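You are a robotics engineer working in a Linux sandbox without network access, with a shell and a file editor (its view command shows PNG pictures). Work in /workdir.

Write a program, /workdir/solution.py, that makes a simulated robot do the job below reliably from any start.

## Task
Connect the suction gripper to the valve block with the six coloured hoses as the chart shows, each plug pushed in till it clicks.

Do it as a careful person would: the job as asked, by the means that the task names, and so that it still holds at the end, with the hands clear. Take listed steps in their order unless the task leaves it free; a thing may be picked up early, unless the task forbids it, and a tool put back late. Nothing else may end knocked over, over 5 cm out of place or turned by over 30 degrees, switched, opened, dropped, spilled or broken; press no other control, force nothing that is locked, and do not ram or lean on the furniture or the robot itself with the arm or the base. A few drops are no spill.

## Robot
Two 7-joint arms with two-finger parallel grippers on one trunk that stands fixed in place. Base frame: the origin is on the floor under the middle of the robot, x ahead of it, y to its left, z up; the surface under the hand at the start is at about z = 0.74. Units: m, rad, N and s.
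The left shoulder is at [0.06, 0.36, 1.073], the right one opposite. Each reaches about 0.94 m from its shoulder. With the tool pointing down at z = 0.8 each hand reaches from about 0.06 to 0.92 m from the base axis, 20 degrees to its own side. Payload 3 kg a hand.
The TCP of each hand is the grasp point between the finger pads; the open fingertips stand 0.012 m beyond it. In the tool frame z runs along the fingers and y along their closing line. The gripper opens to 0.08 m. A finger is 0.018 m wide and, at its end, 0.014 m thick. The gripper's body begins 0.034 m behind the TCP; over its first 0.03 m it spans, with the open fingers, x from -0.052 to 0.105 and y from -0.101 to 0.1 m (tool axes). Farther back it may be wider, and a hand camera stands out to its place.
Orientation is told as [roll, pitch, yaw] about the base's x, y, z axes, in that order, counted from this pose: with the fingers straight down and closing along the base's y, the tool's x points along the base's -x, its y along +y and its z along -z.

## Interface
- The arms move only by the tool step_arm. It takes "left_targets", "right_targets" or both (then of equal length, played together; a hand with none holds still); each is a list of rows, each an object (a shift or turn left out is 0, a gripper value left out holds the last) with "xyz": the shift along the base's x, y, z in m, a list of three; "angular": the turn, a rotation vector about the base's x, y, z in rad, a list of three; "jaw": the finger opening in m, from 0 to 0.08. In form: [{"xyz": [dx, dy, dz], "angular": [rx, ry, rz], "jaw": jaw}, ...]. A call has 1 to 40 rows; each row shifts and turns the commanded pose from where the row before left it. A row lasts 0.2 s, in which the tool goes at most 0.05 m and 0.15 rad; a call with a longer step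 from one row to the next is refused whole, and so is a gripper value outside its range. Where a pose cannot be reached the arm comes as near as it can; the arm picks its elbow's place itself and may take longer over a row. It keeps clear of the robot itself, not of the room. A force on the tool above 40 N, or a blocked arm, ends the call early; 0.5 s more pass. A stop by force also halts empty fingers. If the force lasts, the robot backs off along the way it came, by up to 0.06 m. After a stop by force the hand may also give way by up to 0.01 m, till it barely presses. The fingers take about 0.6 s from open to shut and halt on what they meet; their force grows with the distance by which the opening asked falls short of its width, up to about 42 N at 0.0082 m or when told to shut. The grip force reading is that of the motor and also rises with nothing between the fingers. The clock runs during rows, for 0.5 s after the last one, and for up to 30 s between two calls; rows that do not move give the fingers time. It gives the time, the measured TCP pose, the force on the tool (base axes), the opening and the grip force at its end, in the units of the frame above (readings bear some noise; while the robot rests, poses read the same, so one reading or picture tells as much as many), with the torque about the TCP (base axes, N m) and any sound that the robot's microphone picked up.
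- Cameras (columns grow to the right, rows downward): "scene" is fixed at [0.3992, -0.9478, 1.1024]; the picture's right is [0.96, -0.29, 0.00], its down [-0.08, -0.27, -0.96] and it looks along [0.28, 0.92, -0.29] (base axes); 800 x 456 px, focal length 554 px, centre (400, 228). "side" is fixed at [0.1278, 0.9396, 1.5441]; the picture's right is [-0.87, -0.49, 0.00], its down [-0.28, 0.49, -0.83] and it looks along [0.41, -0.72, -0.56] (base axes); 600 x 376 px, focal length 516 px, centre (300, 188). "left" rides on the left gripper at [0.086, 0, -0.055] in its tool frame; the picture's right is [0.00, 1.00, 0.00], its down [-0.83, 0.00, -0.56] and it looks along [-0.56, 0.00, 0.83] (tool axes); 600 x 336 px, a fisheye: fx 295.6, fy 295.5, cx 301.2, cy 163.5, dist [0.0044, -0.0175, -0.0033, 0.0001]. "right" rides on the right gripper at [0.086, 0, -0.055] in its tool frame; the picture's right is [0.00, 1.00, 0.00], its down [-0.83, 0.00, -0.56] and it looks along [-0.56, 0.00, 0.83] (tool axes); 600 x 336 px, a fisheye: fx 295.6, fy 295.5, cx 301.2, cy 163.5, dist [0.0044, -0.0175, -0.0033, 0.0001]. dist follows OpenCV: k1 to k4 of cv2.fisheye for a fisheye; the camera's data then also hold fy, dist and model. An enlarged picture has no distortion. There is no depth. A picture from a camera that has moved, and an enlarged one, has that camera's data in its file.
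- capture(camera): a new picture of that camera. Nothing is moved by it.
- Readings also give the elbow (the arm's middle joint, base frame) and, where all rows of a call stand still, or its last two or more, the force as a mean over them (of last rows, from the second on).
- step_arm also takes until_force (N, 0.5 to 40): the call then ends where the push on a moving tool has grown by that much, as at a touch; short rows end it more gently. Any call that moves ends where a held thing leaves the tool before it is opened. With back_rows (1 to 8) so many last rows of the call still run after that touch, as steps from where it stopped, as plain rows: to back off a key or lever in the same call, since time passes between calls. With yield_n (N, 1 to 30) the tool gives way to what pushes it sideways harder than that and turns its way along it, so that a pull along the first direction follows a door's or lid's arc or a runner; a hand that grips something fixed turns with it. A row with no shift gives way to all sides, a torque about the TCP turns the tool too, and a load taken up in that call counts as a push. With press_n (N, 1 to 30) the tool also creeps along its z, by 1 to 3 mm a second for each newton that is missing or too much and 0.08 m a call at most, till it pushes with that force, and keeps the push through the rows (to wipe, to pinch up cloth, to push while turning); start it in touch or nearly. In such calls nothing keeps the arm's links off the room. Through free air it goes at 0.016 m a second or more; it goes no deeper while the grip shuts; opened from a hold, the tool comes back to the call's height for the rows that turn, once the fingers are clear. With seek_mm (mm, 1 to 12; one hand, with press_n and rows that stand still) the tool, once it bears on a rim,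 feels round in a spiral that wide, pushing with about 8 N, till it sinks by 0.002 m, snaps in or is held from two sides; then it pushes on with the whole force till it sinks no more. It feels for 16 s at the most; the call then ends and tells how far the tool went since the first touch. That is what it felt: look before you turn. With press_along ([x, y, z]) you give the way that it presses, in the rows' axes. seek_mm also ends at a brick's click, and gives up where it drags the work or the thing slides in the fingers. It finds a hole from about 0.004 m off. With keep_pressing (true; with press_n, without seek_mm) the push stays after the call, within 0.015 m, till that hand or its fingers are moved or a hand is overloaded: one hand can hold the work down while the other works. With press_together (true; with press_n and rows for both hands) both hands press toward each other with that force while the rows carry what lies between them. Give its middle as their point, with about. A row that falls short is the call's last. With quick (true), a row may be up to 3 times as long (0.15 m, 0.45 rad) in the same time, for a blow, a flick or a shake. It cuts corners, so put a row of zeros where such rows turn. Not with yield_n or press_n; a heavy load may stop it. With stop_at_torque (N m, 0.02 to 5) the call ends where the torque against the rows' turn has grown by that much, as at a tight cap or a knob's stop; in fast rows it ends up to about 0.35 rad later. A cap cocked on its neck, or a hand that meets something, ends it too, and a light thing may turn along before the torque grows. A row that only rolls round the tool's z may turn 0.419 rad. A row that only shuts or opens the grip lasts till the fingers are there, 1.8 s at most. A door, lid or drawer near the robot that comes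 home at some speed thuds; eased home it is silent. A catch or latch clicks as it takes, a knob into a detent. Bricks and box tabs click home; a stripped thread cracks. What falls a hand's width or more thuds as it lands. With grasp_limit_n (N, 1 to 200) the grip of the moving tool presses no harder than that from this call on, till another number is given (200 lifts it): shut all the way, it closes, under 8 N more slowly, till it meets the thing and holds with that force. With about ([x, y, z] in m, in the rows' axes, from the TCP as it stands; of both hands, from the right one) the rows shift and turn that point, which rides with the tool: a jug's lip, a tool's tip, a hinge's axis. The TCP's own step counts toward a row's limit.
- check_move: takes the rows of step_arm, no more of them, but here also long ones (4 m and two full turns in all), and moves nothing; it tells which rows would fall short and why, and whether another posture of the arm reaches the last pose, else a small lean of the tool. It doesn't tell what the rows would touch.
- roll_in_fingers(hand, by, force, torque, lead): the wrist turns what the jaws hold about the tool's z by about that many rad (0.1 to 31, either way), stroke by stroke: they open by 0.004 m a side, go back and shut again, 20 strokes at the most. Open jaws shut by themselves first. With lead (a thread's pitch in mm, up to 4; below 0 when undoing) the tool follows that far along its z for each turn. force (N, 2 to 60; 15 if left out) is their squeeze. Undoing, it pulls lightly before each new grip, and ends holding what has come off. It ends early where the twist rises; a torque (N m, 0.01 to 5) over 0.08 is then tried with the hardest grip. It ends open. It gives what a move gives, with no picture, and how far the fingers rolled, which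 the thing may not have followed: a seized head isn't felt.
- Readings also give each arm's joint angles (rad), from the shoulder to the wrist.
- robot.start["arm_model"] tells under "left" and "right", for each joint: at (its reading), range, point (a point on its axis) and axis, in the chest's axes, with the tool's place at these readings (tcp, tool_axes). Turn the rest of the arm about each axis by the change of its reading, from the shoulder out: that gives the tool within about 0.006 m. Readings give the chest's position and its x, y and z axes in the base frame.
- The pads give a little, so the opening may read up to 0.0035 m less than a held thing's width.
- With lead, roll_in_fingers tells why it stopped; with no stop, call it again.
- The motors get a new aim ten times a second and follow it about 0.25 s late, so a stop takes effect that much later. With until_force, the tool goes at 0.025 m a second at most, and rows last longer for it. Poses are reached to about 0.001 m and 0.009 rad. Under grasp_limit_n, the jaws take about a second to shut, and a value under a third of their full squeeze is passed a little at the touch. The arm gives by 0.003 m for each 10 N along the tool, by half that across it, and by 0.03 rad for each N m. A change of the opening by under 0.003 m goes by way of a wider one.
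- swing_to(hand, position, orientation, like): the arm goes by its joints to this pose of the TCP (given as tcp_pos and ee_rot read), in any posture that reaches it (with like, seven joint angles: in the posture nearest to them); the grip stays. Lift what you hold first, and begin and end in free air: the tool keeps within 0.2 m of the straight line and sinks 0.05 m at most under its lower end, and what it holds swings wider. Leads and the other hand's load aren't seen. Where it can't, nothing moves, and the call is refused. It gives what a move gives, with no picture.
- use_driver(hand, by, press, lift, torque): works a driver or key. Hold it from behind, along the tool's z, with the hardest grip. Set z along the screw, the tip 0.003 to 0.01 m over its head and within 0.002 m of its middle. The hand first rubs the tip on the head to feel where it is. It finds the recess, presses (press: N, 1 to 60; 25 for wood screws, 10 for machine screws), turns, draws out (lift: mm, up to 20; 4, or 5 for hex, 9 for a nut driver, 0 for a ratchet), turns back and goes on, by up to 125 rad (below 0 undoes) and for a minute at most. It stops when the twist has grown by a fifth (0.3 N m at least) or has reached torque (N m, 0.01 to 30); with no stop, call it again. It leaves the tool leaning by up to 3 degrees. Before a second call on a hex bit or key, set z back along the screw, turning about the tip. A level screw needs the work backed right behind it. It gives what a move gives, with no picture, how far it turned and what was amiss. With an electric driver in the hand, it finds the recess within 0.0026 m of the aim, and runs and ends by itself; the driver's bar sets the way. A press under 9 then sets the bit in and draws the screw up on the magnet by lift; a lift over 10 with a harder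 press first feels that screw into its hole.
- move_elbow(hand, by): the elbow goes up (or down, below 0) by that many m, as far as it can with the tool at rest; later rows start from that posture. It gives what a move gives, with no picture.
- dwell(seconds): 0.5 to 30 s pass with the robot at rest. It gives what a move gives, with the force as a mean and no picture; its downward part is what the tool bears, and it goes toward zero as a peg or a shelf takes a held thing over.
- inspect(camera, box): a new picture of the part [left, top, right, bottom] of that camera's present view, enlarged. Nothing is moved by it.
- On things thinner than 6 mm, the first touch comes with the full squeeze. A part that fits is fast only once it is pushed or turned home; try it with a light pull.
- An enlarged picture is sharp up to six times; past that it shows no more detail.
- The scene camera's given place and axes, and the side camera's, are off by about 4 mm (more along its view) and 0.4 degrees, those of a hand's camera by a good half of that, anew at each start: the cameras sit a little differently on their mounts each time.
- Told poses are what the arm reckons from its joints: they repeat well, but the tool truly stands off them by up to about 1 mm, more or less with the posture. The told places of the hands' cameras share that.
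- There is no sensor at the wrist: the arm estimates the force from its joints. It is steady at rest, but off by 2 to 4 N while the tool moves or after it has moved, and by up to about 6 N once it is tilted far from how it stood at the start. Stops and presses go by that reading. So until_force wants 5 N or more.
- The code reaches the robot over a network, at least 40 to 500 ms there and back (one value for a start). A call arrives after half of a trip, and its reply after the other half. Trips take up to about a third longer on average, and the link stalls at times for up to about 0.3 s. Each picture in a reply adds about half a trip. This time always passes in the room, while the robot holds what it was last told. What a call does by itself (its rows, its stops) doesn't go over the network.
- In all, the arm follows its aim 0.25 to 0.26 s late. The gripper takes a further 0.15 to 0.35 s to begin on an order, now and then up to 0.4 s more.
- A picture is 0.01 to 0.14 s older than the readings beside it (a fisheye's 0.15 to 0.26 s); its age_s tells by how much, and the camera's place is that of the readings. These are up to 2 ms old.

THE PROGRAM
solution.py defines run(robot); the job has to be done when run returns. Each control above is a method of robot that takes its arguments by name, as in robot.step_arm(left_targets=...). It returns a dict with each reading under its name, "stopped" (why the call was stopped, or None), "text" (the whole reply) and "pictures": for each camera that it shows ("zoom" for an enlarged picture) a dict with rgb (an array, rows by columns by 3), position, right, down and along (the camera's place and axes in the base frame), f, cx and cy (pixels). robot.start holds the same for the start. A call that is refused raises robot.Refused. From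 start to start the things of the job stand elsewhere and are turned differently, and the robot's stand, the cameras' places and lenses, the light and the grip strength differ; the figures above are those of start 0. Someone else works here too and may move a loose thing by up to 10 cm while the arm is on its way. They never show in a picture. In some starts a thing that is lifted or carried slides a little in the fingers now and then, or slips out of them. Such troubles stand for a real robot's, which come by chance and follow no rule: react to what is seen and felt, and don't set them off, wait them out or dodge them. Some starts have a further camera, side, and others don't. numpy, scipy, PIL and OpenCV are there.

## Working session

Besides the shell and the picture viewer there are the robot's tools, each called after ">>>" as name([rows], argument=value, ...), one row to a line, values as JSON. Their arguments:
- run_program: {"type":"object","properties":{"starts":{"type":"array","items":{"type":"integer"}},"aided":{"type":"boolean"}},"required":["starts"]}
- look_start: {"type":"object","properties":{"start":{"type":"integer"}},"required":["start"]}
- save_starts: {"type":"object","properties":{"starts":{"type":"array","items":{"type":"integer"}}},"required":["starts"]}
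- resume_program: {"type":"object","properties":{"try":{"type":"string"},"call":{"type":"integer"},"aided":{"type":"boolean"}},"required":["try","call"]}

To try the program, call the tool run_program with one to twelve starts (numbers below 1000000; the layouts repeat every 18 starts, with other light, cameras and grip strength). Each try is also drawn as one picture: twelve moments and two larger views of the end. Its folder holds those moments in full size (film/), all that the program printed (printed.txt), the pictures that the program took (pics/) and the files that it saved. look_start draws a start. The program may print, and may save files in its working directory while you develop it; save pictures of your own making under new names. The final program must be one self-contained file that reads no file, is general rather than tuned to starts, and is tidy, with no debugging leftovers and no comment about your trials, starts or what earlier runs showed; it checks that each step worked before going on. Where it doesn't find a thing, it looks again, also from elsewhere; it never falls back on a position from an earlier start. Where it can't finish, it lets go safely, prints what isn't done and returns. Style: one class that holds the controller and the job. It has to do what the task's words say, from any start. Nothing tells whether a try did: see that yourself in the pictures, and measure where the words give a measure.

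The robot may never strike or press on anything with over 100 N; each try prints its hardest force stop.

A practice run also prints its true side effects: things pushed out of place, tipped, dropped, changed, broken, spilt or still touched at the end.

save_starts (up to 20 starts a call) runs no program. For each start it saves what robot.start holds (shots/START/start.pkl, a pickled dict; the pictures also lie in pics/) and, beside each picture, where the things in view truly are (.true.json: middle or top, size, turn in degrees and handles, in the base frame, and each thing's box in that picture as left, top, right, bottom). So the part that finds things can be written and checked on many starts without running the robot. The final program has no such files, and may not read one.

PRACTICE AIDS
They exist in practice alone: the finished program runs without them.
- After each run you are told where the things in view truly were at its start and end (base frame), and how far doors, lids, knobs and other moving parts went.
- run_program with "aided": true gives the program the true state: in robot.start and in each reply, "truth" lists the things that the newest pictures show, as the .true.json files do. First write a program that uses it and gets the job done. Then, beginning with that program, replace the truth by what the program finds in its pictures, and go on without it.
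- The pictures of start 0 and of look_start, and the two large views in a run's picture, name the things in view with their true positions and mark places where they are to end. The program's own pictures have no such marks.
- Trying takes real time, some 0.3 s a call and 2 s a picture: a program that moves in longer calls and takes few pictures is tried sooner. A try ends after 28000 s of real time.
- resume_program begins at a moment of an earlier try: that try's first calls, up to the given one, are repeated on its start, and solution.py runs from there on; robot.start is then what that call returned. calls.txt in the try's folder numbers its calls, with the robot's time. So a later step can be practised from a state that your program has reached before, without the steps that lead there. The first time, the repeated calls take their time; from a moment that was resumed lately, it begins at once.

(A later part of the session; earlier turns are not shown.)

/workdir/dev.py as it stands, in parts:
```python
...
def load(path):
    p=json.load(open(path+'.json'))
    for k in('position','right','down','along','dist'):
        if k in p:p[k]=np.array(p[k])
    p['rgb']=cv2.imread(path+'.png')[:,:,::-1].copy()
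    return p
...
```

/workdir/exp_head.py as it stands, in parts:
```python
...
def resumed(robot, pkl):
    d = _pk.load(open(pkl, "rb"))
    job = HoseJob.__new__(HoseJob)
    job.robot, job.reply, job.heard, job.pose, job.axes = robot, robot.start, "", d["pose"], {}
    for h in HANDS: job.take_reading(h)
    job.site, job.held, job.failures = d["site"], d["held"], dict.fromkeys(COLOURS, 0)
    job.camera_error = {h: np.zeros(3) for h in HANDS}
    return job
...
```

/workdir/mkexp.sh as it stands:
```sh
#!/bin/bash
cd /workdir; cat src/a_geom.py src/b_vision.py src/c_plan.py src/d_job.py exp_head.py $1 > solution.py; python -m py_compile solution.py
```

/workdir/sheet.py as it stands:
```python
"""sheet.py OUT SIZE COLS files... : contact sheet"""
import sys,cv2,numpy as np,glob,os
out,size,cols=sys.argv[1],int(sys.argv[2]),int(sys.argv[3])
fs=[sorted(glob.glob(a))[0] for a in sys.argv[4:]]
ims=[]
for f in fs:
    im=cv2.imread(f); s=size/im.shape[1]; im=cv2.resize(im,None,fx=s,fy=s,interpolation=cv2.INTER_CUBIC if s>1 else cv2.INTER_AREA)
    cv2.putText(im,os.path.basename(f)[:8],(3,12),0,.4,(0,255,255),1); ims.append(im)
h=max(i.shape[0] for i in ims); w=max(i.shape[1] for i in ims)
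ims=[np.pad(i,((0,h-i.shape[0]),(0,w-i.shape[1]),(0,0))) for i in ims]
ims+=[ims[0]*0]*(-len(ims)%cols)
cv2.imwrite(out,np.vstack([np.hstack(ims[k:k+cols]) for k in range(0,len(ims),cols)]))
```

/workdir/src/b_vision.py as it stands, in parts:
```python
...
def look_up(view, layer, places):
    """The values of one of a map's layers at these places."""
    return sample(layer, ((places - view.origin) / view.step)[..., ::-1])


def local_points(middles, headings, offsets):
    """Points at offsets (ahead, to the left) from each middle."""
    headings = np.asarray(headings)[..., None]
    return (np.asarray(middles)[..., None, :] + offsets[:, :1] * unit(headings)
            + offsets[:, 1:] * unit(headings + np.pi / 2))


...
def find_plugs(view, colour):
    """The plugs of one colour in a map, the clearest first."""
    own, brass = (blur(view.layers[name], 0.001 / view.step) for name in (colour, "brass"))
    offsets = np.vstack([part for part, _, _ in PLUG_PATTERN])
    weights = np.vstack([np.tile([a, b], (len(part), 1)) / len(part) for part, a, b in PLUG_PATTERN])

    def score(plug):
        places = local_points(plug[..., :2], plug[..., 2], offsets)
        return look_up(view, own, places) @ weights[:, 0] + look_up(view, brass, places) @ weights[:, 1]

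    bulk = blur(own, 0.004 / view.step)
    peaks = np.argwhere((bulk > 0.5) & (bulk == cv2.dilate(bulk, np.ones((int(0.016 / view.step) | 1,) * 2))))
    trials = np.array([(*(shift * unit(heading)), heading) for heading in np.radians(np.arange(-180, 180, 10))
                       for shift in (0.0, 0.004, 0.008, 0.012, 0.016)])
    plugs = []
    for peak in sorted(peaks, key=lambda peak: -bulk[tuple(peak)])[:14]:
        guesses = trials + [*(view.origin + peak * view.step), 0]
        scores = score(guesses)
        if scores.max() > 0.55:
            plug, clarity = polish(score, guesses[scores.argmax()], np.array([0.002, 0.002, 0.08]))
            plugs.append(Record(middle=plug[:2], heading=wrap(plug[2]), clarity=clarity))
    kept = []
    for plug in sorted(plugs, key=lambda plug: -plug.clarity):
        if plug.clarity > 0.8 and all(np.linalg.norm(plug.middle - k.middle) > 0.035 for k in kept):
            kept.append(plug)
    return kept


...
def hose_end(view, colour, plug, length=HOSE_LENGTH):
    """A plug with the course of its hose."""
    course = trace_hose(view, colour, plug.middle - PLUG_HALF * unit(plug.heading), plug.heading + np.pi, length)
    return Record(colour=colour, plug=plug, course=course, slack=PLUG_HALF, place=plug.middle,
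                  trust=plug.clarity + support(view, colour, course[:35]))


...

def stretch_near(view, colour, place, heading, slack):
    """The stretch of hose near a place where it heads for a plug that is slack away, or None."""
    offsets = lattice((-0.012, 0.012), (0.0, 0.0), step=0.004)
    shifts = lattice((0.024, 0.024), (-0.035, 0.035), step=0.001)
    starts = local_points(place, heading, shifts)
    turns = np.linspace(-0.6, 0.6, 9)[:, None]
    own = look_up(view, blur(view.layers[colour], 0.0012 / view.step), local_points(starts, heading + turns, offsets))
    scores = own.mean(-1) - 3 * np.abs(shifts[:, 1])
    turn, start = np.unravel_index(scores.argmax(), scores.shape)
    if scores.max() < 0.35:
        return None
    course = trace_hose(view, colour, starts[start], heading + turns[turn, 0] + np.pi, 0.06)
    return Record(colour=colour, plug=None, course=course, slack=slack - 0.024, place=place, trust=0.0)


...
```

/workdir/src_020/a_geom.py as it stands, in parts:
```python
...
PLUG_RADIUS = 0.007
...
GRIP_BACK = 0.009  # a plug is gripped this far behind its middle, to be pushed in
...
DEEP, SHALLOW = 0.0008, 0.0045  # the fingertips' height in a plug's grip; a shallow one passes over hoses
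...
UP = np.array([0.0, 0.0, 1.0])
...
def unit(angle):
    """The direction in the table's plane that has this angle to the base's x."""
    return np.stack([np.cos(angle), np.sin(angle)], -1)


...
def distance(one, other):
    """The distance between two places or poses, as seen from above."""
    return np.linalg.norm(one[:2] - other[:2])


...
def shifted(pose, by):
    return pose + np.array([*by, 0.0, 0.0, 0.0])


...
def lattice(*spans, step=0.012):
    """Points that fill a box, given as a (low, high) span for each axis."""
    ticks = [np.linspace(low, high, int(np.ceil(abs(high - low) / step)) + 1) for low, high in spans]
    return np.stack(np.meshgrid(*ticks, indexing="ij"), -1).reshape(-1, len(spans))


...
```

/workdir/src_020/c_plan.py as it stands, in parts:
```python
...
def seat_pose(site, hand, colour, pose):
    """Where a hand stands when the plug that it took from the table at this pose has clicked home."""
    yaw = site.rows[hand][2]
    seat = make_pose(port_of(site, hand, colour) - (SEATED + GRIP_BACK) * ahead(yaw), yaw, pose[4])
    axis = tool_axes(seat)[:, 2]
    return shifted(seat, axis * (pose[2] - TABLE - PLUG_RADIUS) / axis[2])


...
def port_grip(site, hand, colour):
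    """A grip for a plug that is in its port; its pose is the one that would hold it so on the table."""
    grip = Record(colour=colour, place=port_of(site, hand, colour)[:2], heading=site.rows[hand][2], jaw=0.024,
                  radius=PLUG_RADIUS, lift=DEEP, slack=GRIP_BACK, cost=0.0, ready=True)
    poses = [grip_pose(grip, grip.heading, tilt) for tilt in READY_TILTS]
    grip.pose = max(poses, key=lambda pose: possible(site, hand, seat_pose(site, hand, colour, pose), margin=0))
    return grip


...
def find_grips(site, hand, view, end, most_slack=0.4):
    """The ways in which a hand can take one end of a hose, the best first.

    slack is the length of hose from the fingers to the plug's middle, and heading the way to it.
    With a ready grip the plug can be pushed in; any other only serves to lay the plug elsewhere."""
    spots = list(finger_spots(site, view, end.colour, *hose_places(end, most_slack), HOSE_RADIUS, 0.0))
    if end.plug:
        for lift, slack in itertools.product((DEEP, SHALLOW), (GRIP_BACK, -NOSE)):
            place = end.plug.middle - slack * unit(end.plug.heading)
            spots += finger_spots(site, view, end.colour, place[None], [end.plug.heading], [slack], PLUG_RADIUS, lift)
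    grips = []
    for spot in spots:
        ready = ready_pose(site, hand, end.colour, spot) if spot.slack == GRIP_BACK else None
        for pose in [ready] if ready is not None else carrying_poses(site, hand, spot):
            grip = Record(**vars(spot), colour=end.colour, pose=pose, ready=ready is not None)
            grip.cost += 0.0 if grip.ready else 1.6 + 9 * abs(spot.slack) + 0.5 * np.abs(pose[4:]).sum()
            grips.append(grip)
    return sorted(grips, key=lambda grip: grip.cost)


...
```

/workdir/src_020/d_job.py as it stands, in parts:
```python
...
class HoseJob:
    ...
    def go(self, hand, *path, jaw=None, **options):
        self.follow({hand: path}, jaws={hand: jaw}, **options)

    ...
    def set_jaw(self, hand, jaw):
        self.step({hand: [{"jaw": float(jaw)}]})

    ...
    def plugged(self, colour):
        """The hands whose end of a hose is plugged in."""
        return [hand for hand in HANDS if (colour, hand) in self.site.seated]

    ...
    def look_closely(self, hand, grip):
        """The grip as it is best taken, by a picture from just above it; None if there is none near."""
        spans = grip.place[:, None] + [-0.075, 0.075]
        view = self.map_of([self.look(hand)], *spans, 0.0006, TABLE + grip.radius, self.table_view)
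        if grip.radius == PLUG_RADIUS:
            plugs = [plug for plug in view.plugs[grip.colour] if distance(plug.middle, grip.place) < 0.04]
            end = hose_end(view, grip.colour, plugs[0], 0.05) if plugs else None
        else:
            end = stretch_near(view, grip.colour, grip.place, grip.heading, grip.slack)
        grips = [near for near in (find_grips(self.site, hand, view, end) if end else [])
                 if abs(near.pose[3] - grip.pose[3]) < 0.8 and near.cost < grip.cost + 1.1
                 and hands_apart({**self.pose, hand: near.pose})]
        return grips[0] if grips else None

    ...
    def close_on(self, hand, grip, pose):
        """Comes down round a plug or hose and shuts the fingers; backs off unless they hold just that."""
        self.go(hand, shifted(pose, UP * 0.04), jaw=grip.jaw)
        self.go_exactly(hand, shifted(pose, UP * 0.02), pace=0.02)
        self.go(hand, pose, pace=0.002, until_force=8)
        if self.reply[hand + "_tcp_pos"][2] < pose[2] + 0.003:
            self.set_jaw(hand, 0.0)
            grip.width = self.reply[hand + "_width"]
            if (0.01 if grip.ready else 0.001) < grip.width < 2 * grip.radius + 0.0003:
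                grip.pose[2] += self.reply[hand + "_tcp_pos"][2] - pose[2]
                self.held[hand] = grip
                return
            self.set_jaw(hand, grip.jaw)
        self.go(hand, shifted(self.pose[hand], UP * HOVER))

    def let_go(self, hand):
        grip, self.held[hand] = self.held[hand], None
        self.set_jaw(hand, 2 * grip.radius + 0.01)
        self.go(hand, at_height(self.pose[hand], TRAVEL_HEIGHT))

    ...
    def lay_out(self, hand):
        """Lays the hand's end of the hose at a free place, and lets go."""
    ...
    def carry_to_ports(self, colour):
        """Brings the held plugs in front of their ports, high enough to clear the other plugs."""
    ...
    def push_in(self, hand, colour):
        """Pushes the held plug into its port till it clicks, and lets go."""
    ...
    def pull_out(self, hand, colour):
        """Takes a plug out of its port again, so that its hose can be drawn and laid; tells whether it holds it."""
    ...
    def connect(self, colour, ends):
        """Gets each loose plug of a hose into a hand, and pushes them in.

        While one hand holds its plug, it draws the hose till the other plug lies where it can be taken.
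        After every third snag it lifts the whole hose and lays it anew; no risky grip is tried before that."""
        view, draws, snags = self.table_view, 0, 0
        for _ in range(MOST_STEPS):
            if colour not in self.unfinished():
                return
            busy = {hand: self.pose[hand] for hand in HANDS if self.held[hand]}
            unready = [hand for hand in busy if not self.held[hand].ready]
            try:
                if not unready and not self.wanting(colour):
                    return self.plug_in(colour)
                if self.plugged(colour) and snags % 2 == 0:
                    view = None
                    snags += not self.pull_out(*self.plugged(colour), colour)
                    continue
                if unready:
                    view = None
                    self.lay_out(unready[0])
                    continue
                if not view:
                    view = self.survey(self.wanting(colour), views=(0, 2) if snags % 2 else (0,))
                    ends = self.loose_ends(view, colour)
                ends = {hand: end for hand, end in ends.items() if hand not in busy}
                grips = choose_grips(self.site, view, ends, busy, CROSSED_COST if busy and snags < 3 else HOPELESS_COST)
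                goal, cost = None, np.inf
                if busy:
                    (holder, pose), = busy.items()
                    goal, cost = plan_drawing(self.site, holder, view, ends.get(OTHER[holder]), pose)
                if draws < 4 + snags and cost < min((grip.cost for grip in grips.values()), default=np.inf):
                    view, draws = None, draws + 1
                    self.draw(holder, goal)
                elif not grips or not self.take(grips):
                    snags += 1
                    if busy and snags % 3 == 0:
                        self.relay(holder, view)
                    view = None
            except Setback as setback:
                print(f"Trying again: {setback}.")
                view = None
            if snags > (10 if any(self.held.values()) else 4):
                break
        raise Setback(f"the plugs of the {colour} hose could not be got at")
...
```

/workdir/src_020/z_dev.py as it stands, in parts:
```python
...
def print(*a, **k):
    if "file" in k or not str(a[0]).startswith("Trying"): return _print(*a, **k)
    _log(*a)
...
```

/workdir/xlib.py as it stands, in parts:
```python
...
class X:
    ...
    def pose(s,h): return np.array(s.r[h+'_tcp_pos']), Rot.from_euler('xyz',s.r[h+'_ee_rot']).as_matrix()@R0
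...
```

```bash
cd /workdir && cat >> v/stretch2.py <<'EOF'
print('--- long ones')
for e in sorted([e for e in R if e['tip']>25.4],key=lambda e:-e['tip']): print(e['run'][-12:],e['pic'],e['hand'],e['colour'][:3],e['kind'][0],'%.2f tip %.1f rear %.1f'%(e['plug'].clarity,e['tip'],e['rear']),e['ok'],' '.join('%.0f,%.0f,%.0f'%tuple(x) for x in e['steps'][:3]))
EOF
python v/stretch2.py 2>&1 | cut -c1-150
```

```text
READY red 106 [22.  22.5 23.  23.5 23.5] [-29.5 -29.  -28.5 -28.  -27.5] [50.  51.  51.5 52.  52.5] [0.9 1.9 3.  4.5 6. ]
READY orange 77 [21.5 22.  22.5 23.  23.5] [-30.5 -29.9 -29.5 -28.5 -27.3] [50.5 51.  52.  52.5 53. ] [1.  1.9 3.1 4.5 6. ]
READY yellow 81 [22.5 23.5 24.  24.5 25.5] [-26.  -24.5 -23.5 -21.  -15.8] [39.1 45.  47.5 48.5 50.2] [-1.2  0.6  2.2  3.1  4.6]
READY green 99 [22.  22.5 23.  23.5 23.5] [-28.5 -28.  -27.5 -26.5 -25.5] [48.5 49.5 50.  51.  51.5] [1.  1.9 3.1 4.7 7.5]
READY blue 76 [21.5 22.5 23.  23.  24. ] [-29.2 -28.5 -28.  -27.  -26. ] [49.3 50.  51.  51.5 52. ] [1.4 1.9 3.4 4.5 8.1]
READY black 81 [22.4 23.5 24.  24.5 25. ] [-33.  -30.  -28.5 -27.   -8.5] [33.  51.  52.5 54.  56.7] [-0.6  0.4  1.8  3.4  4.8]
SHALLOW red 12 [22.  22.4 23.5 24.  24. ] [-29.4 -29.  -28.5 -27.  -26.6] [50.1 50.9 51.5 52.  52.8] [1.8 2.4 3.2 4.3 5.5]
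SHALLOW orange 34 [21.5 22.1 23.  23.5 24.2] [-31.2 -29.5 -28.  -27.  -15. ] [37.6 50.1 51.5 52.  53. ] [0.3 1.4 2.7 4.  5.5]
SHALLOW yellow 29 [24.  24.2 24.5 25.5 26. ] [-26.  -25.  -23.5 -22.5 -13.5] [39.5 47.5 48.  49.3 50.2] [-1.3 -0.3  1.1  3.   6.4]
SHALLOW green 16 [22.7 23.  23.5 24.  24.5] [-26.5 -26.5 -26.  -25.5 -24.8] [48.7 49.  49.5 50.  50.5] [0.3 0.6 1.9 3.4 3.9]
SHALLOW blue 42 [21.9 23.  23.5 24.  24.6] [-29.  -27.5 -27.  -26.5 -24.9] [49.3 50.  50.5 51.  51.5] [-0.4  0.9  2.   4.1  7.6]
SHALLOW black 36 [20.2 24.5 25.  25.5 29.6] [-30.3 -27.  -26.  -24.7 -13.9] [36.1 49.7 50.5 52.  55.8] [-1.2 -0.8  0.6  3.3  5.2]
024_start308 m035 l gre S 1.59 tip 27.5 rear -30.0 len 57.5 False -3,-0,-4 0,-1,-10 0,-1,-11
026_start366 m018 l ora R 1.52 tip 25.0 rear -33.0 len 58.0 False 7,-0,-6 11,1,-0 11,1,0
026_start376 m008 l bla S 1.60 tip 26.5 rear -28.0 len 54.5 False -6,-0,-2 1,1,-8 1,2,-8
026_start376 m012 l bla R 1.57 tip 32.0 rear -33.5 len 65.5 False -6,-0,-1 -5,1,6 4,0,-6
027_start380 m015 r yel S 1.16 tip 23.0 rear -20.0 len 43.0 False -9,0,-1 -3,-1,-8 -1,-1,-7
027_start384 m008 r yel S 1.51 tip 26.5 rear -28.0 len 54.5 False -15,1,-2 -15,-2,5 -7,-2,-8
027_start384 m010 r yel R 1.03 tip 31.5 rear -9.0 len 40.5 False 1,1,-3 6,1,-13 6,1,-12
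027_start384 m020 r yel R 1.09 tip 31.5 rear -9.0 len 40.5 False -1,0,-1 -1,-2,5 10,-3,-6
027_start384 m022 r yel R 0.96 tip 32.0 rear -11.5 len 43.5 False 5,1,-5 8,-0,-12 10,-1,-13
023_start217 m002 r bla R 1.54 tip 25.0 rear -25.5 len 50.5 True -3,1,-1 -2,2,-0 2,2,1
023_start218 m010 l yel R 1.13 tip 18.5 rear -20.0 len 38.5 True -9,-0,1 -1,-0,2 2,0,-1
024_start310 m006 r bla S 1.50 tip 24.5 rear -26.5 len 51.0 True -7,1,0 2,0,3 8,0,-0
025_start326 m025 l blu S 1.42 tip 20.0 rear -25.0 len 45.0 True -9,0,1 -2,0,3 4,-0,-1
026_start372 m008 l bla R 1.33 tip 20.5 rear -16.0 len 36.5 True -10,0,2 -3,-0,4 3,-1,-2
027_start381 m007 r ora R 1.46 tip 20.5 rear -25.5 len 46.0 True -8,0,1 -1,1,3 5,1,-2
027_start384 m028 r yel R 1.43 tip 28.5 rear -27.0 len 55.5 True -7,0,-2 0,1,-4 6,1,-2
023_start218 m023 l gre S 1.07 tip 22.5 rear -9.0 len 31.5 True -5,0,1 5,0,2
023_start225 m011 l ora R 1.48 tip 22.0 rear -29.5 len 51.5 True -9,-1,-1 3,1,1
024_start301 m010 r yel S 1.49 tip 24.5 rear -24.0 len 48.5 True -9,0,-1 3,2,2
024_start301 m008 l yel R 1.20 tip 23.5 rear -20.5 len 44.0 True -7,1,1 4,1,1
024_start303 m010 l yel R 1.28 tip 23.0 rear -23.0 len 46.0 True -7,0,1 4,0,1
024_start307 m022 r ora S 1.43 tip 22.5 rear -28.5 len 51.0 True -9,-0,-1 4,1,-5
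024_start310 m025 l ora S 1.27 tip 22.5 rear -19.0 len 41.5 True -10,-1,-0 2,1,2
025_start325 m026 r yel R 1.45 tip 22.5 rear -24.0 len 46.5 True -11,0,-0 2,1,1
025_start325 m043 r ora S 1.48 tip 22.0 rear -26.0 len 48.0 True -8,1,0 3,1,1
025_start326 m008 r yel R 1.42 tip 23.5 rear -26.0 len 49.5 True -7,1,0 4,0,2
025_start328 m029 r red S 1.44 tip 22.5 rear -30.0 len 52.5 True 1,1,-1 6,0,4
025_start344 m019 r ora S 1.43 tip 19.0 rear -26.5 len 45.5 True -10,0,-0 2,1,1
025_start601 m026 r red S 1.50 tip 23.0 rear -27.5 len 50.5 True 3,1,-5 9,1,-9
025_start608 m023 r ora R 1.39 tip 19.0 rear -28.0 len 47.0 True -6,-0,1 4,-1,2
026_start363 m005 r yel S 1.53 tip 24.0 rear -24.5 len 48.5 True -7,0,-1 6,2,-8
026_start363 m009 l ora S 1.57 tip 25.0 rear -30.0 len 55.0 True -10,-2,-1 2,1,-5
026_start363 m013 l blu R 1.38 tip 20.5 rear -26.5 len 47.0 True -8,-0,0 4,1,2
026_start363 m033 r gre R 1.44 tip 22.5 rear -25.5 len 48.0 True -8,0,0 5,4,3
026_start373 m008 l yel R 1.16 tip 23.5 rear -19.5 len 43.0 True -7,-0,1 4,-0,2
026_start376 m010 r bla S 1.51 tip 25.0 rear -25.5 len 50.5 True -0,1,-1 3,1,2
027_start380 m013 l yel R 1.23 tip 22.0 rear -20.5 len 42.5 True -9,0,1 3,0,2
027_start387 m020 r ora R 1.49 tip 22.0 rear -30.0 len 52.0 True -6,1,-0 5,1,1
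027_start394 m020 l gre S 1.47 tip 24.0 rear -25.5 len 49.5 True -11,0,-0 1,1,1
025_start328 m010 r blu R 1.47 tip 22.5 rear -30.5 len 53.0 True 7,-0,1
025_start344 m025 r yel S 1.52 tip 24.0 rear -25.0 len 49.0 True 8,0,-1
025_start344 m035 l gre R 1.36 tip 22.5 rear -27.5 len 50.0 True 8,0,-2
025_start344 m027 r gre R 1.50 tip 23.0 rear -28.0 len 51.0 True 7,0,-0
025_start344 m038 r blu R 1.49 tip 22.5 rear -28.5 len 51.0 True 8,0,-0
025_start344 m041 r red R 1.52 tip 23.5 rear -29.0 len 52.5 True 8,0,-0
025_start601 m009 l bla R 1.43 tip 23.0 rear -31.5 len 54.5 True 8,1,-2
025_start601 m015 r yel R 1.51 tip 24.5 rear -23.5 len 48.0 True 8,1,-0
025_start601 m018 l blu S 1.50 tip 23.5 rear -27.0 len 50.5 True 9,1,-1
025_start601 m017 r blu R 1.49 tip 22.5 rear -28.0 len 50.5 True 8,1,0
025_start601 m022 r gre R 1.46 tip 23.5 rear -25.5 len 49.0 True 8,1,-0
026_start363 m018 r blu S 1.48 tip 22.5 rear -26.0 len 48.5 True 7,1,1
026_start366 m023 r gre R 1.50 tip 23.5 rear -27.5 len 51.0 True 7,1,0
026_start370 m004 l blu R 1.49 tip 23.0 rear -28.0 len 51.0 True 8,-0,-2
026_start370 m019 l red R 1.49 tip 23.0 rear -27.5 len 50.5 True 7,-1,-1
--- long ones
023_start218 m006 l bla S 1.54 tip 34.5 rear nan True 0,-0,0
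026_start376 m012 l bla R 1.57 tip 32.0 rear -33.5 False -6,-0,-1 -5,1,6 4,0,-6
027_start384 m022 r yel R 0.96 tip 32.0 rear -11.5 False 5,1,-5 8,-0,-12 10,-1,-13
027_start384 m010 r yel R 1.03 tip 31.5 rear -9.0 False 1,1,-3 6,1,-13 6,1,-12
027_start384 m020 r yel R 1.09 tip 31.5 rear -9.0 False -1,0,-1 -1,-2,5 10,-3,-6
027_start384 m028 r yel R 1.43 tip 28.5 rear -27.0 True -7,0,-2 0,1,-4 6,1,-2
024_start300 m011 r bla S 1.53 tip 27.5 rear -30.0 True 5,-1,-4
024_start308 m035 l gre S 1.59 tip 27.5 rear -30.0 False -3,-0,-4 0,-1,-10 0,-1,-11
026_start372 m009 r bla S 1.38 tip 26.5 rear -25.0 True 5,1,-4
026_start376 m008 l bla S 1.60 tip 26.5 rear -28.0 False -6,-0,-2 1,1,-8 1,2,-8
027_start384 m008 r yel S 1.51 tip 26.5 rear -28.0 False -15,1,-2 -15,-2,5 -7,-2,-8
024_start300 m015 l yel S 1.11 tip 26.0 rear -17.5 True -1,-0,0
024_start304 m014 l yel S 0.81 tip 26.0 rear -8.5 True -0,1,-1
023_start212 m006 l yel S 1.40 tip 25.5 rear -22.0 True 1,-1,1
023_start213 m002 r bla S 1.59 tip 25.5 rear -23.5 True -1,-1,1
023_start214 m011 r bla S 1.48 tip 25.5 rear -16.5 True 4,-1,0
023_start220 m016 l yel R 1.44 tip 25.5 rear -23.0 True 2,2,-1
024_start301 m002 r bla S 1.57 tip 25.5 rear -24.5 True -0,2,0
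024_start310 m014 l yel R 1.38 tip 25.5 rear -22.5 True -1,1,0
025_start320 m002 l bla S 1.57 tip 25.5 rear -24.5 True -1,0,1
025_start328 m014 l yel R 1.47 tip 25.5 rear -22.5 True 0,-0,-1
025_start608 m002 l bla S 1.47 tip 25.5 rear -25.0 True -1,-0,0
025_start608 m006 l yel S 1.23 tip 25.5 rear -21.5 True 1,-0,0
026_start370 m012 l yel S 1.43 tip 25.5 rear -22.5 True 2,-1,-0
026_start372 m014 l yel S 1.41 tip 25.5 rear -22.5 True -2,0,-0
026_start373 m002 r bla S 1.58 tip 25.5 rear -25.0 True -1,-1,1
026_start375 m004 l bla S 1.58 tip 25.5 rear -25.0 True -1,1,-0
026_start375 m002 r bla S 1.59 tip 25.5 rear -25.0 True 0,1,0
026_start376 m016 l yel S 1.34 tip 25.5 rear -22.5 True 1,1,0
027_start392 m002 l bla S 1.58 tip 25.5 rear -25.0 True -2,0,-0
027_start392 m006 l yel S 1.54 tip 25.5 rear -23.5 True -1,1,0
027_start394 m008 l bla S 1.58 tip 25.5 rear -26.5 True 2,1,0
```

```bash
cd /workdir && python - <<'EOF'
import re
def sub(f, a, b):
    s=open(f).read(); assert s.count(a)==1,(f,a,s.count(a)); open(f,'w').write(s.replace(a,b))
V,P,J='src/b_vision.py','src/c_plan.py','src/d_job.py'
sub(V,'clarity=clarity))\n    kept','clarity=clarity, raised=False))\n    kept')
sub(V,'def stretch_near(', '''def plug_near(view, colour, place):
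    """The plug near a place in a close map, with the first stretch of its hose, or None.

    A plug with its nose raised off the table looks longer, and farther ahead than it is."""
    plug = next((plug for plug in view.plugs[colour] if distance(plug.middle, place) < 0.04), None)
    if not plug:
        return None
    across = local_points(plug.middle, plug.heading, lattice((0.0, 0.0), (-0.002, 0.002), step=0.001))
    nose = local_points(across, plug.heading, lattice((0.012, 0.026), (0.0, 0.0), step=0.001))
    if look_up(view, np.maximum(view.layers[colour], view.layers["brass"]), nose).max(0).min() > 0.4:
        plug.middle, plug.raised = plug.middle - 0.004 * unit(plug.heading), True
    return hose_end(view, colour, plug, 0.05)


def stretch_near(''')
sub(P,'slack=GRIP_BACK, cost=0.0, ready=True)','slack=GRIP_BACK, cost=0.0, ready=True, raised=False)')
sub(P,'''ready=ready is not None)
''','''ready=ready is not None)
            grip.raised = grip.ready and end.plug.raised
''')
sub(J,'''            plugs = [plug for plug in view.plugs[grip.colour] if distance(plug.middle, grip.place) < 0.04]
            end = hose_end(view, grip.colour, plugs[0], 0.05) if plugs else None
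''','''            end = plug_near(view, grip.colour, grip.place)
''')
sub(J,'''        if self.reply[hand + "_tcp_pos"][2] < pose[2] + 0.003:
            self.set_jaw(hand, 0.0)
''','''        if self.reply[hand + "_tcp_pos"][2] < pose[2] + 0.003:
            if grip.raised:
                self.press_flat(hand, pose, 0.0045 if grip.lift == DEEP else 0.003)
            self.set_jaw(hand, 0.0)
''')
sub(J,'''    def let_go(self, hand):''','''    def press_flat(self, hand, pose, rise):
        """Takes a plug lightly from a little above this pose, and presses it down till it lies flat."""
        self.go(hand, shifted(pose, UP * rise), pace=0.002)
        try:
            self.step({hand: [{"jaw": 0.0}]}, grasp_limit_n=3)
            self.go(hand, shifted(pose, -UP * 0.0015), pace=0.0015, until_force=15)
        finally:
            self.step({hand: [{"jaw": 0.0}]}, grasp_limit_n=200)

    def let_go(self, hand):''')
sub(J,'view, draws, snags = self.table_view, 0, 0','view, draws, snags, stuck = self.table_view, 0, 0, False')
sub(J,'''                if self.plugged(colour) and snags % 2 == 0:
                    view = None
                    snags += not self.pull_out(*self.plugged(colour), colour)
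                    continue
                if unready:
                    view = None
                    self.lay_out(unready[0])
                    continue
''','''                if self.plugged(colour) and not stuck:
                    view, stuck = None, not self.pull_out(*self.plugged(colour), colour)
                    snags += stuck
                    continue
                if unready:
                    view, stuck = None, False
                    (self.lay_down if self.plugged(colour) else self.lay_out)(unready[0])
                    continue
''')
sub(J,'''                    snags += 1
                    if busy''','''                    snags, stuck = snags + 1, False
                    if busy''')
EOF
cat > v/e2.py <<'EOF'
import os, re, glob
def show(job, hand, tag):
    r = job.reply; print(tag, r[hand + "_tcp_pos"], r[hand + "_width"], r[hand + "_force"], r[hand + "_grip_force"], job.heard, r["stopped"])
def run(robot):
    run_, pic = open("/workdir/v/e2_%s.txt" % os.getcwd().split("start")[-1].split("_")[0]).read().split()
    L = open("/workdir/runs/%s/log.txt" % run_).read().split("\n")
    l = next(l for l in L if pic + "_close" in l and " close " in l)
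    m = re.match(r'\s*([\d.]+) close (.) (\w+) (READY|SHALLOW) \[(.*?)\]', l)
    hand = {"l": "left", "r": "right"}[m[2]]; colour = m[3]; pose = np.array(m[5].split(), float)
    pkl = min(glob.glob("/workdir/runs/%s/v*.pkl" % run_), key=lambda f: abs(int(f[-8:-4]) - int(float(m[1]))))
    job = resumed(robot, pkl); a = _pk.load(open(pkl, "rb"))["args"]
    job.table_view = Record(origin=np.array([0.0, -1.0]), step=0.01, inland=np.full((200, 200), 0.2, np.float32))
    job.look = lambda hand: a[0][0]
    grip = job.look_closely(hand, Record(colour=colour, pose=pose, place=np.array([np.mean(a[1]), np.mean(a[2])]), radius=PLUG_RADIUS, cost=3))
    print(pose, grip)
    step = job.step
    def logged(rows, **k):
        r = step(rows, **k)
        if k: show(job, hand, str(list(k)))
        return r
    job.step = logged
    job.close_on(hand, grip, grip.pose); show(job, hand, "gripped")
    job.carry_to_ports(colour)
    print("seat", seat_pose(job.site, hand, colour, grip.pose))
    try: job.push_in(hand, colour); print("clicked")
    except Setback as e: print(e)
EOF
./mkexp.sh v/e2.py
for x in "024_start308 m035" "026_start376 m008" "026_start376 m012" "027_start384 m008" "024_start300 m011" "023_start218 m006" "026_start372 m009"; do set -- $x; echo "== $x"; grep -B3 -A8 "$2_close" runs/$1/log.txt | cut -c1-170 | grep -v '^ *\[' | head -7; done
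```

```text
== 024_start308 m035
 542.6 drawing [ 0.618 -0.661  0.835 -1.571  0.26   0.   ] 3.8
 542.6 take {'l': 'green SHALLOW [ 0.601 -0.046  0.757  1.609  0.1    0.   ] d=0.009 jaw=0.026 c=1.80'}
 549.2     #237 l n=23  [0.6001, -0.0471, 0.8164] [0.0, -0.099, 1.609] err [-0.7 -0.6 -0.9] F [1.6, 0.6, 0.9] w 0.0257 J [ 1.1  0.9 -0.6  1.6  0.5  0.9  2. ]
 549.2 close l green SHALLOW [ 0.597 -0.031  0.757  1.525  0.1    0.   ] d=0.009 jaw=0.026 c=1.80 1.59 m035_close.jpg
 550.6     #239 l n=2  [0.5968, -0.0318, 0.7971] [-0.002, -0.1, 1.522] err [ 0.1 -0.6 -0.2] F [2.9, 0.8, 0.2] w 0.0257 J [ 1.1  0.9 -0.5  1.7  0.5  0.8  1.9]
 551.8     #240 l n=3  [0.5962, -0.0319, 0.7767] [-0.002, -0.1, 1.522] err [-0.5 -0.7 -0.6] F [1.4, 0.5, 0.9] w 0.0257 J [ 1.1  0.9 -0.5  1.7  0.5  0.8  1.9]
 552.9     #241 l n=2  [0.5966, -0.031, 0.7777] [0.0, -0.1, 1.522] err [-0.1  0.2  0.4] F [2.0, 0.2, 0.5] w 0.0257 J [ 1.1  0.9 -0.5  1.7  0.5  0.8  1.9]
== 026_start376 m008
 138.9 take {'l': 'black SHALLOW [ 0.692 -0.107  0.757 -0.571  0.1    0.   ] d=0.009 jaw=0.026 c=0.30'}
 146.4     #64 l n=19  [0.6929, -0.11, 0.8169] [-0.005, -0.106, -0.574] err [ 0.9 -3.4 -0.4] F [-1.1, 0.0, -0.9] w 0.0259 J [ 0.5  1.1  0.3  1.1 -0.3  0.9  0.2]
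 146.4     #64 r n=19  [0.5015, -0.382, 1.0353] [0.002, 0.004, -0.002] err [ 1.3 -0.8  0.3] F [-0.2, 2.0, 0.4] w 0.0799 J [ 0.4 -0.3 -0.4  2.5 -0.1  1.   0.1]
 146.4 close l black SHALLOW [ 0.694 -0.112  0.757 -0.614  0.1    0.   ] d=0.009 jaw=0.026 c=0.30 1.6 m008_close.jpg
 148.2     #66 l n=2  [0.6941, -0.1144, 0.7968] [-0.005, -0.108, -0.616] err [ 0.5 -2.9 -0.5] F [-1.1, 1.4, 0.8] w 0.0259 J [ 0.5  1.1  0.3  1.1 -0.3  0.9  0.2]
 149.5     #67 l n=3  [0.6944, -0.1142, 0.7771] [-0.005, -0.108, -0.616] err [ 0.8 -2.7 -0.2] F [-1.3, 0.0, 0.7] w 0.0259 J [ 0.5  1.2  0.3  1.  -0.3  0.9  0.2]
 150.7     #68 l n=2  [0.6936, -0.1118, 0.7773] [0.003, -0.098, -0.616] err [ 0.  -0.3 -0. ] F [-1.7, -0.3, 0.6] w 0.0259 J [ 0.5  1.2  0.3  1.  -0.3  0.9  0.2]
== 026_start376 m012
 261.3 drawing [ 0.634 -0.273  0.835 -1.57   0.1    0.   ] 0.82
 261.3 take {'l': 'black READY [0.633 0.352 0.755 1.724 0.26  0.   ] d=0.009 jaw=0.026 c=0.00'}
 268.5     #101 l n=23  [0.6321, 0.3531, 0.8119] [0.0, -0.26, 1.724] err [-0.7  0.9 -2.8] F [-0.9, -0.2, 0.3] w 0.0265 J [ 0.4  0.5 -0.3  2.1 -0.2  0.6  2. ]
 268.5 close l black READY [0.634 0.36  0.755 1.878 0.26  0.   ] d=0.009 jaw=0.026 c=0.00 1.57 m012_close.jpg
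 270.3     #103 l n=3  [0.6332, 0.3606, 0.7921] [0.002, -0.258, 1.876] err [-0.6  0.6 -2.6] F [-1.9, 0.9, 0.6] w 0.0265 J [ 0.5  0.6 -0.4  2.   0.   0.6  2. ]
 271.7     #104 l n=3  [0.6329, 0.361, 0.772] [0.002, -0.26, 1.874] err [-0.9  1.  -2.7] F [-0.6, 0.2, 0.8] w 0.0265 J [ 0.5  0.7 -0.4  2.   0.1  0.6  1.9]
 272.8     #105 l n=2  [0.6337, 0.3594, 0.7749] [0.003, -0.26, 1.874] err [-0.1 -0.6  0.2] F [-0.6, 0.9, 0.4] w 0.0265 J [ 0.5  0.7 -0.5  2.   0.1  0.6  1.9]
== 027_start384 m008
 116.8 drawing [0.659 0.561 0.835 1.654 0.26  0.   ] 1.68
 116.8 take {'r': 'yellow READY [ 0.71  -0.062  0.755 -1.537  0.26   0.   ] d=0.009 jaw=0.026 c=1.50'}
 124.5     #53 r n=23  [0.7099, -0.0616, 0.8158] [0.0, -0.258, -1.531] err [0.1 0.6 1.1] F [-0.4, 0.6, 1.5] w 0.0259 J [ 0.9  1.  -0.5  1.3  0.2  1.   1.9]
 124.5 close r yellow SHALLOW [ 0.708 -0.073  0.757 -1.604  0.1    0.   ] d=0.009 jaw=0.026 c=1.80 1.51 m008_close.jpg
 126.5     #55 r n=3  [0.7078, -0.0731, 0.7977] [0.007, -0.099, -1.6] err [0.1 0.3 0.4] F [-0.4, 0.0, 0.3] w 0.0259 J [ 0.8  0.9 -0.4  1.5  0.3  0.9  1.9]
 128.0     #56 r n=3  [0.7076, -0.0734, 0.778] [0.003, -0.103, -1.6] err [-0.1  0.   0.7] F [-0.2, -0.5, 0.6] w 0.0259 J [ 0.8  1.  -0.4  1.4  0.4  0.9  1.9]
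 131.2     #57 r n=12 {'until_force': 8} [0.708, -0.0724, 0.7584] [0.005, -0.102, -1.6] err [0.3 1.  1.1] F [-0.6, -0.4, 1.2] w 0.0259 J [ 0.8  1.  -0.4  1.4  0.4  0.8  1
== 024_start300 m011
 173.1     #83 l n=12 {'until_force': 8} [0.6687, 0.4107, 0.7552] [0.003, -0.264, 0.808] err [ 0.1 -0.2  0.5] F [-0.2, 1.3, 0.3] w 0.0259 J [ 0.5  0.8 -0.5  2.   0.5  0.2
 174.2     #84 l n=1  [0.6687, 0.4107, 0.7551] [0.003, -0.264, 0.806] err [ 0.1 -0.2  0.4] F [-0.2, 1.1, 0.4] w 0.0125 J [ 0.5  0.8 -0.5  2.   0.5  0.2  0.5]
 174.2 gripped l 0.0125
 174.2 close r black SHALLOW [0.703 0.066 0.757 0.526 0.1   0.   ] d=0.009 jaw=0.026 c=0.30 1.53 m011_close.jpg
 175.4     #86 r n=2  [0.7031, 0.0661, 0.7965] [0.0, -0.108, 0.525] err [ 0.3  0.1 -0.8] F [0.6, 1.2, -0.7] w 0.0259 J [ 0.4  1.   0.3  1.2 -0.4  0.8  0.3]
 176.6     #87 r n=3  [0.7032, 0.0665, 0.7758] [0.0, -0.106, 0.524] err [ 0.4  0.5 -1.5] F [-0.5, 0.9, 1.1] w 0.0259 J [ 0.4  1.1  0.3  1.2 -0.4  0.8  0.3]
 177.5     #88 r n=2  [0.7027, 0.0655, 0.7778] [0.005, -0.102, 0.532] err [-0.1 -0.5  0.5] F [-0.3, 0.7, -0.8] w 0.0259 J [ 0.4  1.1  0.3  1.2 -0.4  0.8  0.2]
== 023_start218 m006
  75.1 drawing None inf
  75.1 take {'l': 'black SHALLOW [ 0.68  -0.076  0.757  1.51   0.1    0.   ] d=0.009 jaw=0.026 c=0.30'}
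  81.5     #41 l n=21  [0.6797, -0.0768, 0.8169] [-0.002, -0.098, 1.507] err [-0.4 -0.4 -0.4] F [-1.3, 2.3, -1.6] w 0.0258 J [ 0.8  1.  -0.3  1.1  0.2  1.1  2.1]
  81.5 close l black SHALLOW [ 0.685 -0.074  0.757  1.597  0.1    0.   ] d=0.009 jaw=0.026 c=0.30 1.54 m006_close.jpg
  82.8     #43 l n=2  [0.685, -0.0747, 0.7972] [0.0, -0.096, 1.593] err [-0.3 -0.6 -0.1] F [-0.8, 0.7, -2.5] w 0.0258 J [ 0.9  1.2 -0.5  1.   0.4  1.1  2.1]
  84.1     #44 l n=3  [0.6842, -0.0745, 0.7768] [0.0, -0.096, 1.591] err [-1.1 -0.4 -0.5] F [-1.2, 0.9, -2.3] w 0.0258 J [ 0.9  1.2 -0.5  1.   0.4  1.1  2.1]
  85.2     #45 l n=2  [0.6858, -0.0743, 0.7778] [-0.005, -0.105, 1.602] err [ 0.5 -0.2  0.5] F [-1.5, 0.3, -2.7] w 0.0258 J [ 0.9  1.2 -0.5  1.   0.4  1.1  2.1]
== 026_start372 m009
 150.1     #69 l n=12 {'until_force': 8} [0.7141, 0.3798, 0.7547] [0.003, -0.257, 0.492] err [-0.5 -0.5 -0. ] F [1.7, -0.3, 1.0] w 0.026 J [ 0.2  0.8 -0.2  1.9  0.1  0.2 
 151.4     #70 l n=1  [0.7141, 0.3798, 0.7548] [0.003, -0.257, 0.492] err [-0.5 -0.5  0.1] F [1.4, 0.3, 0.7] w 0.0125 J [ 0.2  0.8 -0.2  1.9  0.1  0.2  0.5]
 151.4 gripped l 0.0125
 151.4 close r black SHALLOW [0.702 0.056 0.757 0.391 0.1   0.   ] d=0.009 jaw=0.026 c=0.30 1.5 m009_close.jpg
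 153.1     #72 r n=2  [0.7014, 0.0554, 0.7965] [-0.004, -0.103, 0.387] err [-0.2 -0.6 -0.8] F [1.5, -0.8, 0.6] w 0.0257 J [ 0.4  1.   0.3  1.3 -0.3  0.8  0.4]
 154.4     #73 r n=3  [0.7017, 0.056, 0.7775] [-0.004, -0.105, 0.386] err [ 0.1 -0.   0.2] F [0.3, 0.4, 0.8] w 0.0257 J [ 0.4  1.1  0.3  1.3 -0.3  0.8  0.4]
 157.4     #74 r n=12 {'until_force': 8} [0.7018, 0.0558, 0.7577] [-0.004, -0.105, 0.386] err [ 0.2 -0.2  0.4] F [-0.1, 0.2, 1.9] w 0.0257 J [ 0.4  1.1  0.3  1.2 -0.4  0.
```

```bash
cd /workdir && echo "024_start308 m035" > v/e2_308.txt; echo "026_start376 m008" > v/e2_376.txt; echo "027_start384 m008" > v/e2_384.txt; echo "024_start300 m011" > v/e2_300.txt; echo "023_start218 m006" > v/e2_218.txt; echo "026_start372 m009" > v/e2_372.txt; ls runs | tail -4; cat > /tmp/x.py <<'EOF'
EOF
grep -n "" runs/026_start376/calls.txt | sed -n 63,68p
```

```text
027_start394
027_start395
028_start384
029_start384
63:63 139.5 s capture
64:64 146.4 s step_arm
65:65 146.7 s capture
66:66 148.2 s step_arm
67:67 149.5 s step_arm
68:68 150.7 s step_arm
```

>>> resume_program(try="026_start376", call=65)

```text
start 376: the program ran to its end; ended at 179 s after 15 calls; force stops 0; side effects: none; picture: runs/030_start376/film.png
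truly, at the start (base frame, m): blue hose middle [0.752, 0.029, 0.743]; blue hose plug middle [0.736, 0.34, 0.747], turned -177.0 degrees; blue hose plug middle [0.768, -0.282, 0.747], turned -177.0 degrees; red hose middle [0.555, 0.089, 0.743]; red hose plug middle [0.561, 0.4, 0.747], turned 179.0 degrees; red hose plug middle [0.549, -0.222, 0.747], turned 179.0 degrees; yellow hose middle [0.7, 0.027, 0.743]; yellow hose plug middle [0.697, 0.338, 0.747], turned -179.0 degrees; yellow hose plug middle [0.703, -0.285, 0.747], turned -179.0 degrees; green hose middle [0.566, -0.056, 0.743]; green hose plug middle [0.575, 0.255, 0.747], turned 178.0 degrees; green hose plug middle [0.558, -0.367, 0.747], turned 178.0 degrees; black hose middle [0.733, -0.063, 0.743]; black hose plug middle [0.709, 0.248, 0.747], turned -176.0 degrees; black hose plug middle [0.758, -0.374, 0.747], turned -176.0 degrees; orange hose middle [0.632, -0.069, 0.743]
truly, at the end (base frame, m): blue hose middle [0.668, 0.008, 0.754]; blue hose plug middle [0.764, 0.25, 0.776], turned 91.0 degrees; blue hose plug middle [0.764, -0.236, 0.776], turned -90.0 degrees; red hose middle [0.555, 0.089, 0.743]; red hose plug middle [0.561, 0.4, 0.747], turned 179.0 degrees; red hose plug middle [0.55, -0.222, 0.747], turned 179.0 degrees; yellow hose middle [0.701, 0.023, 0.743]; yellow hose plug middle [0.697, 0.334, 0.747], turned -179.0 degrees; yellow hose plug middle [0.702, -0.288, 0.747], turned 180.0 degrees; green hose middle [0.566, -0.056, 0.743]; green hose plug middle [0.575, 0.255, 0.747], turned 178.0 degrees; green hose plug middle [0.558, -0.368, 0.747], turned 178.0 degrees; black hose middle [0.644, -0.116, 0.75]; black hose plug middle [0.764, 0.098, 0.775], turned -85.0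 degrees; black hose plug middle [0.683, -0.411, 0.747], turned 12.0 degrees; orange hose middle [0.63, -0.069, 0.743]
[ 0.694 -0.112  0.757 -0.614  0.1    0.   ] namespace(index=np.int64(0), place=array([ 0.691, -0.11 ]), heading=np.float64(-0.6140230123994619), jaw=np.float64(0.026000000000000002), radius=0.007, lift=0.0045, slack=0.009, margin=0.001, skews=(0.0, 0.12, -0.12), cost=np.float64(0.30000001192092896), colour='black', pose=array([ 0.69 , -0.109,  0.757, -0.614,  0.1  ,  0.   ]), ready=True, raised=True)
['until_force'] [0.6906, -0.1086, 0.7576] 0.0259 [-1.6, -0.4, 1.9] 0.0  None
['grasp_limit_n'] [0.6906, -0.1088, 0.7606] 0.0131 [-1.5, 1.2, -0.8] 3.1  None
['until_force'] [0.6906, -0.1088, 0.7568] 0.0131 [-1.9, 0.6, 2.1] 3.4  None
['grasp_limit_n'] [0.6906, -0.1089, 0.7568] 0.0121 [-2.1, 0.8, 2.1] 31.3  None
gripped [0.6905, -0.1089, 0.7568] 0.0121 [-2.3, 0.6, 2.1] 31.8  None
seat [0.754 0.097 0.785 0.01  0.1   0.   ]
['until_force'] [0.7549, 0.0978, 0.7848] 0.0122 [-4.0, 1.4, 0.6] 32.5 heard: snap stopped in row 16 (left hand): the force on the tool changed by as much as was asked; the commanded pose now lies on the row's line, as far along as the tool got
clicked
```

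>>> resume_program(try="027_start384", call=54)

```text
start 384: the program ran to its end; ended at 207 s after 21 calls; force stops 0; side effects: yellow hose a is still touched; yellow hose b is still touched; picture: runs/031_start384/film.png
truly, at the start (base frame, m): blue hose middle [0.67, -0.083, 0.743]; blue hose plug middle [0.662, 0.229, 0.747], turned -178.0 degrees; blue hose plug middle [0.679, -0.394, 0.747], turned -178.0 degrees; red hose middle [0.573, 0.052, 0.743]; red hose plug middle [0.593, 0.362, 0.747], turned 177.0 degrees; red hose plug middle [0.55, -0.259, 0.747], turned 176.0 degrees; yellow hose middle [0.742, 0.033, 0.744]; yellow hose plug middle [0.778, 0.342, 0.747], turned -7.0 degrees; yellow hose plug middle [0.702, -0.276, 0.747], turned -8.0 degrees; green hose middle [0.605, -0.151, 0.744]; green hose plug middle [0.556, 0.155, 0.747], turned -163.0 degrees; green hose plug middle [0.636, -0.461, 0.747], turned -175.0 degrees; black hose middle [0.733, 0.007, 0.744]; black hose plug middle [0.728, 0.315, 0.747], turned 171.0 degrees; black hose plug middle [0.722, -0.299, 0.747], turned 165.0 degrees; orange hose middle [0.614, -0.068, 0.744]
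truly, at the end (base frame, m): blue hose middle [0.676, -0.082, 0.743]; blue hose plug middle [0.662, 0.229, 0.747], turned -180.0 degrees; blue hose plug middle [0.68, -0.392, 0.747], turned 175.0 degrees; red hose middle [0.573, 0.052, 0.743]; red hose plug middle [0.593, 0.362, 0.747], turned 177.0 degrees; red hose plug middle [0.55, -0.259, 0.747], turned 176.0 degrees; yellow hose middle [0.669, -0.06, 0.769]; yellow hose plug middle [0.741, 0.172, 0.841], turned -90.0 degrees; yellow hose plug middle [0.736, -0.315, 0.781], turned 137.0 degrees; green hose middle [0.605, -0.151, 0.744]; green hose plug middle [0.556, 0.155, 0.747], turned -163.0 degrees; green hose plug middle [0.636, -0.461, 0.747], turned -175.0 degrees; black hose middle [0.68, -0.164, 0.745]; black hose plug middle [0.671, 0.139, 0.747], turned 166.0 degrees; black hose plug middle [0.76, -0.463, 0.747], turned -161.0 degrees; orange hose middle [0.614, -0.068, 0.744]
[ 0.708 -0.073  0.757 -1.604  0.1    0.   ] namespace(index=np.int64(0), place=array([ 0.708, -0.07 ]), heading=np.float64(-1.6040566541120744), jaw=np.float64(0.026000000000000002), radius=0.007, lift=0.0045, slack=0.009, margin=np.float64(0.005), skews=(0.0, 0.12, -0.12), cost=np.float64(1.800000011920929), colour='yellow', pose=array([ 0.708, -0.069,  0.757, -1.604,  0.1  ,  0.   ]), ready=True, raised=True)
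['until_force'] [0.7076, -0.0693, 0.7576] 0.0259 [-0.4, -0.6, 1.3] 0.0  None
['grasp_limit_n'] [0.7076, -0.0697, 0.7598] 0.017 [-0.4, -0.5, 0.8] 5.3  None
['until_force'] [0.7078, -0.0692, 0.756] 0.016 [-0.3, -0.4, 1.5] 1.3  None
['grasp_limit_n'] [0.708, -0.0692, 0.7574] 0.0125 [-0.9, -0.7, 3.1] 37.8  None
gripped [0.708, -0.0692, 0.7574] 0.0125 [-1.0, -0.8, 3.3] 37.8  None
seat [ 0.753 -0.313  0.785 -0.001  0.1    0.   ]
['until_force'] [0.7458, -0.3127, 0.7851] 0.0125 [-3.9, -0.9, 0.7] 38.3  stopped in row 12 (right hand): the force on the tool changed by as much as was asked; the commanded pose now lies on the row's line, as far along as the tool got
['press_n', 'seek_mm', 'press_along'] [0.7461, -0.3132, 0.7913] 0.0125 [-9.0, 2.8, 0.7] 38.0  None
['until_force'] [0.7547, -0.3136, 0.7799] 0.0125 [-20.3, 1.0, 0.5] 38.2  None
['until_force'] [0.7599, -0.3131, 0.781] 0.0128 [-17.6, -1.2, -0.4] 38.7  None
['press_n', 'seek_mm', 'press_along'] [0.76, -0.3146, 0.7873] 0.0128 [-11.0, 3.1, 1.1] 38.5  None
['until_force'] [0.7629, -0.3146, 0.7833] 0.0128 [-3.9, -0.3, 1.7] 39.0  stopped in row 9 (right hand): the force on the tool changed by as much as was asked; the commanded pose now lies on the row's line, as far along as the tool got
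the yellow plug in the right hand did not click
```

```bash
cd /workdir && ls runs/031_start384 runs/031_start384/film runs/031_start384/pics 2>/dev/null | head -40; python sheet.py v/a.png 600 2 runs/027_start384/m008_close.jpg runs/027_start384/m010_close.jpg
```

```text
runs/031_start384:
calls.txt
film
film.png
pics
printed.txt
solution.py

runs/031_start384/film:
00_0s.png
01_16s.png
02_40s.png
03_55s.png
04_70s.png
05_82s.png
06_99s.png
07_113s.png
08_131s.png
09_149s.png
10_185s.png
11_207s.png

runs/031_start384/pics:
070_right.json
070_right.png
```

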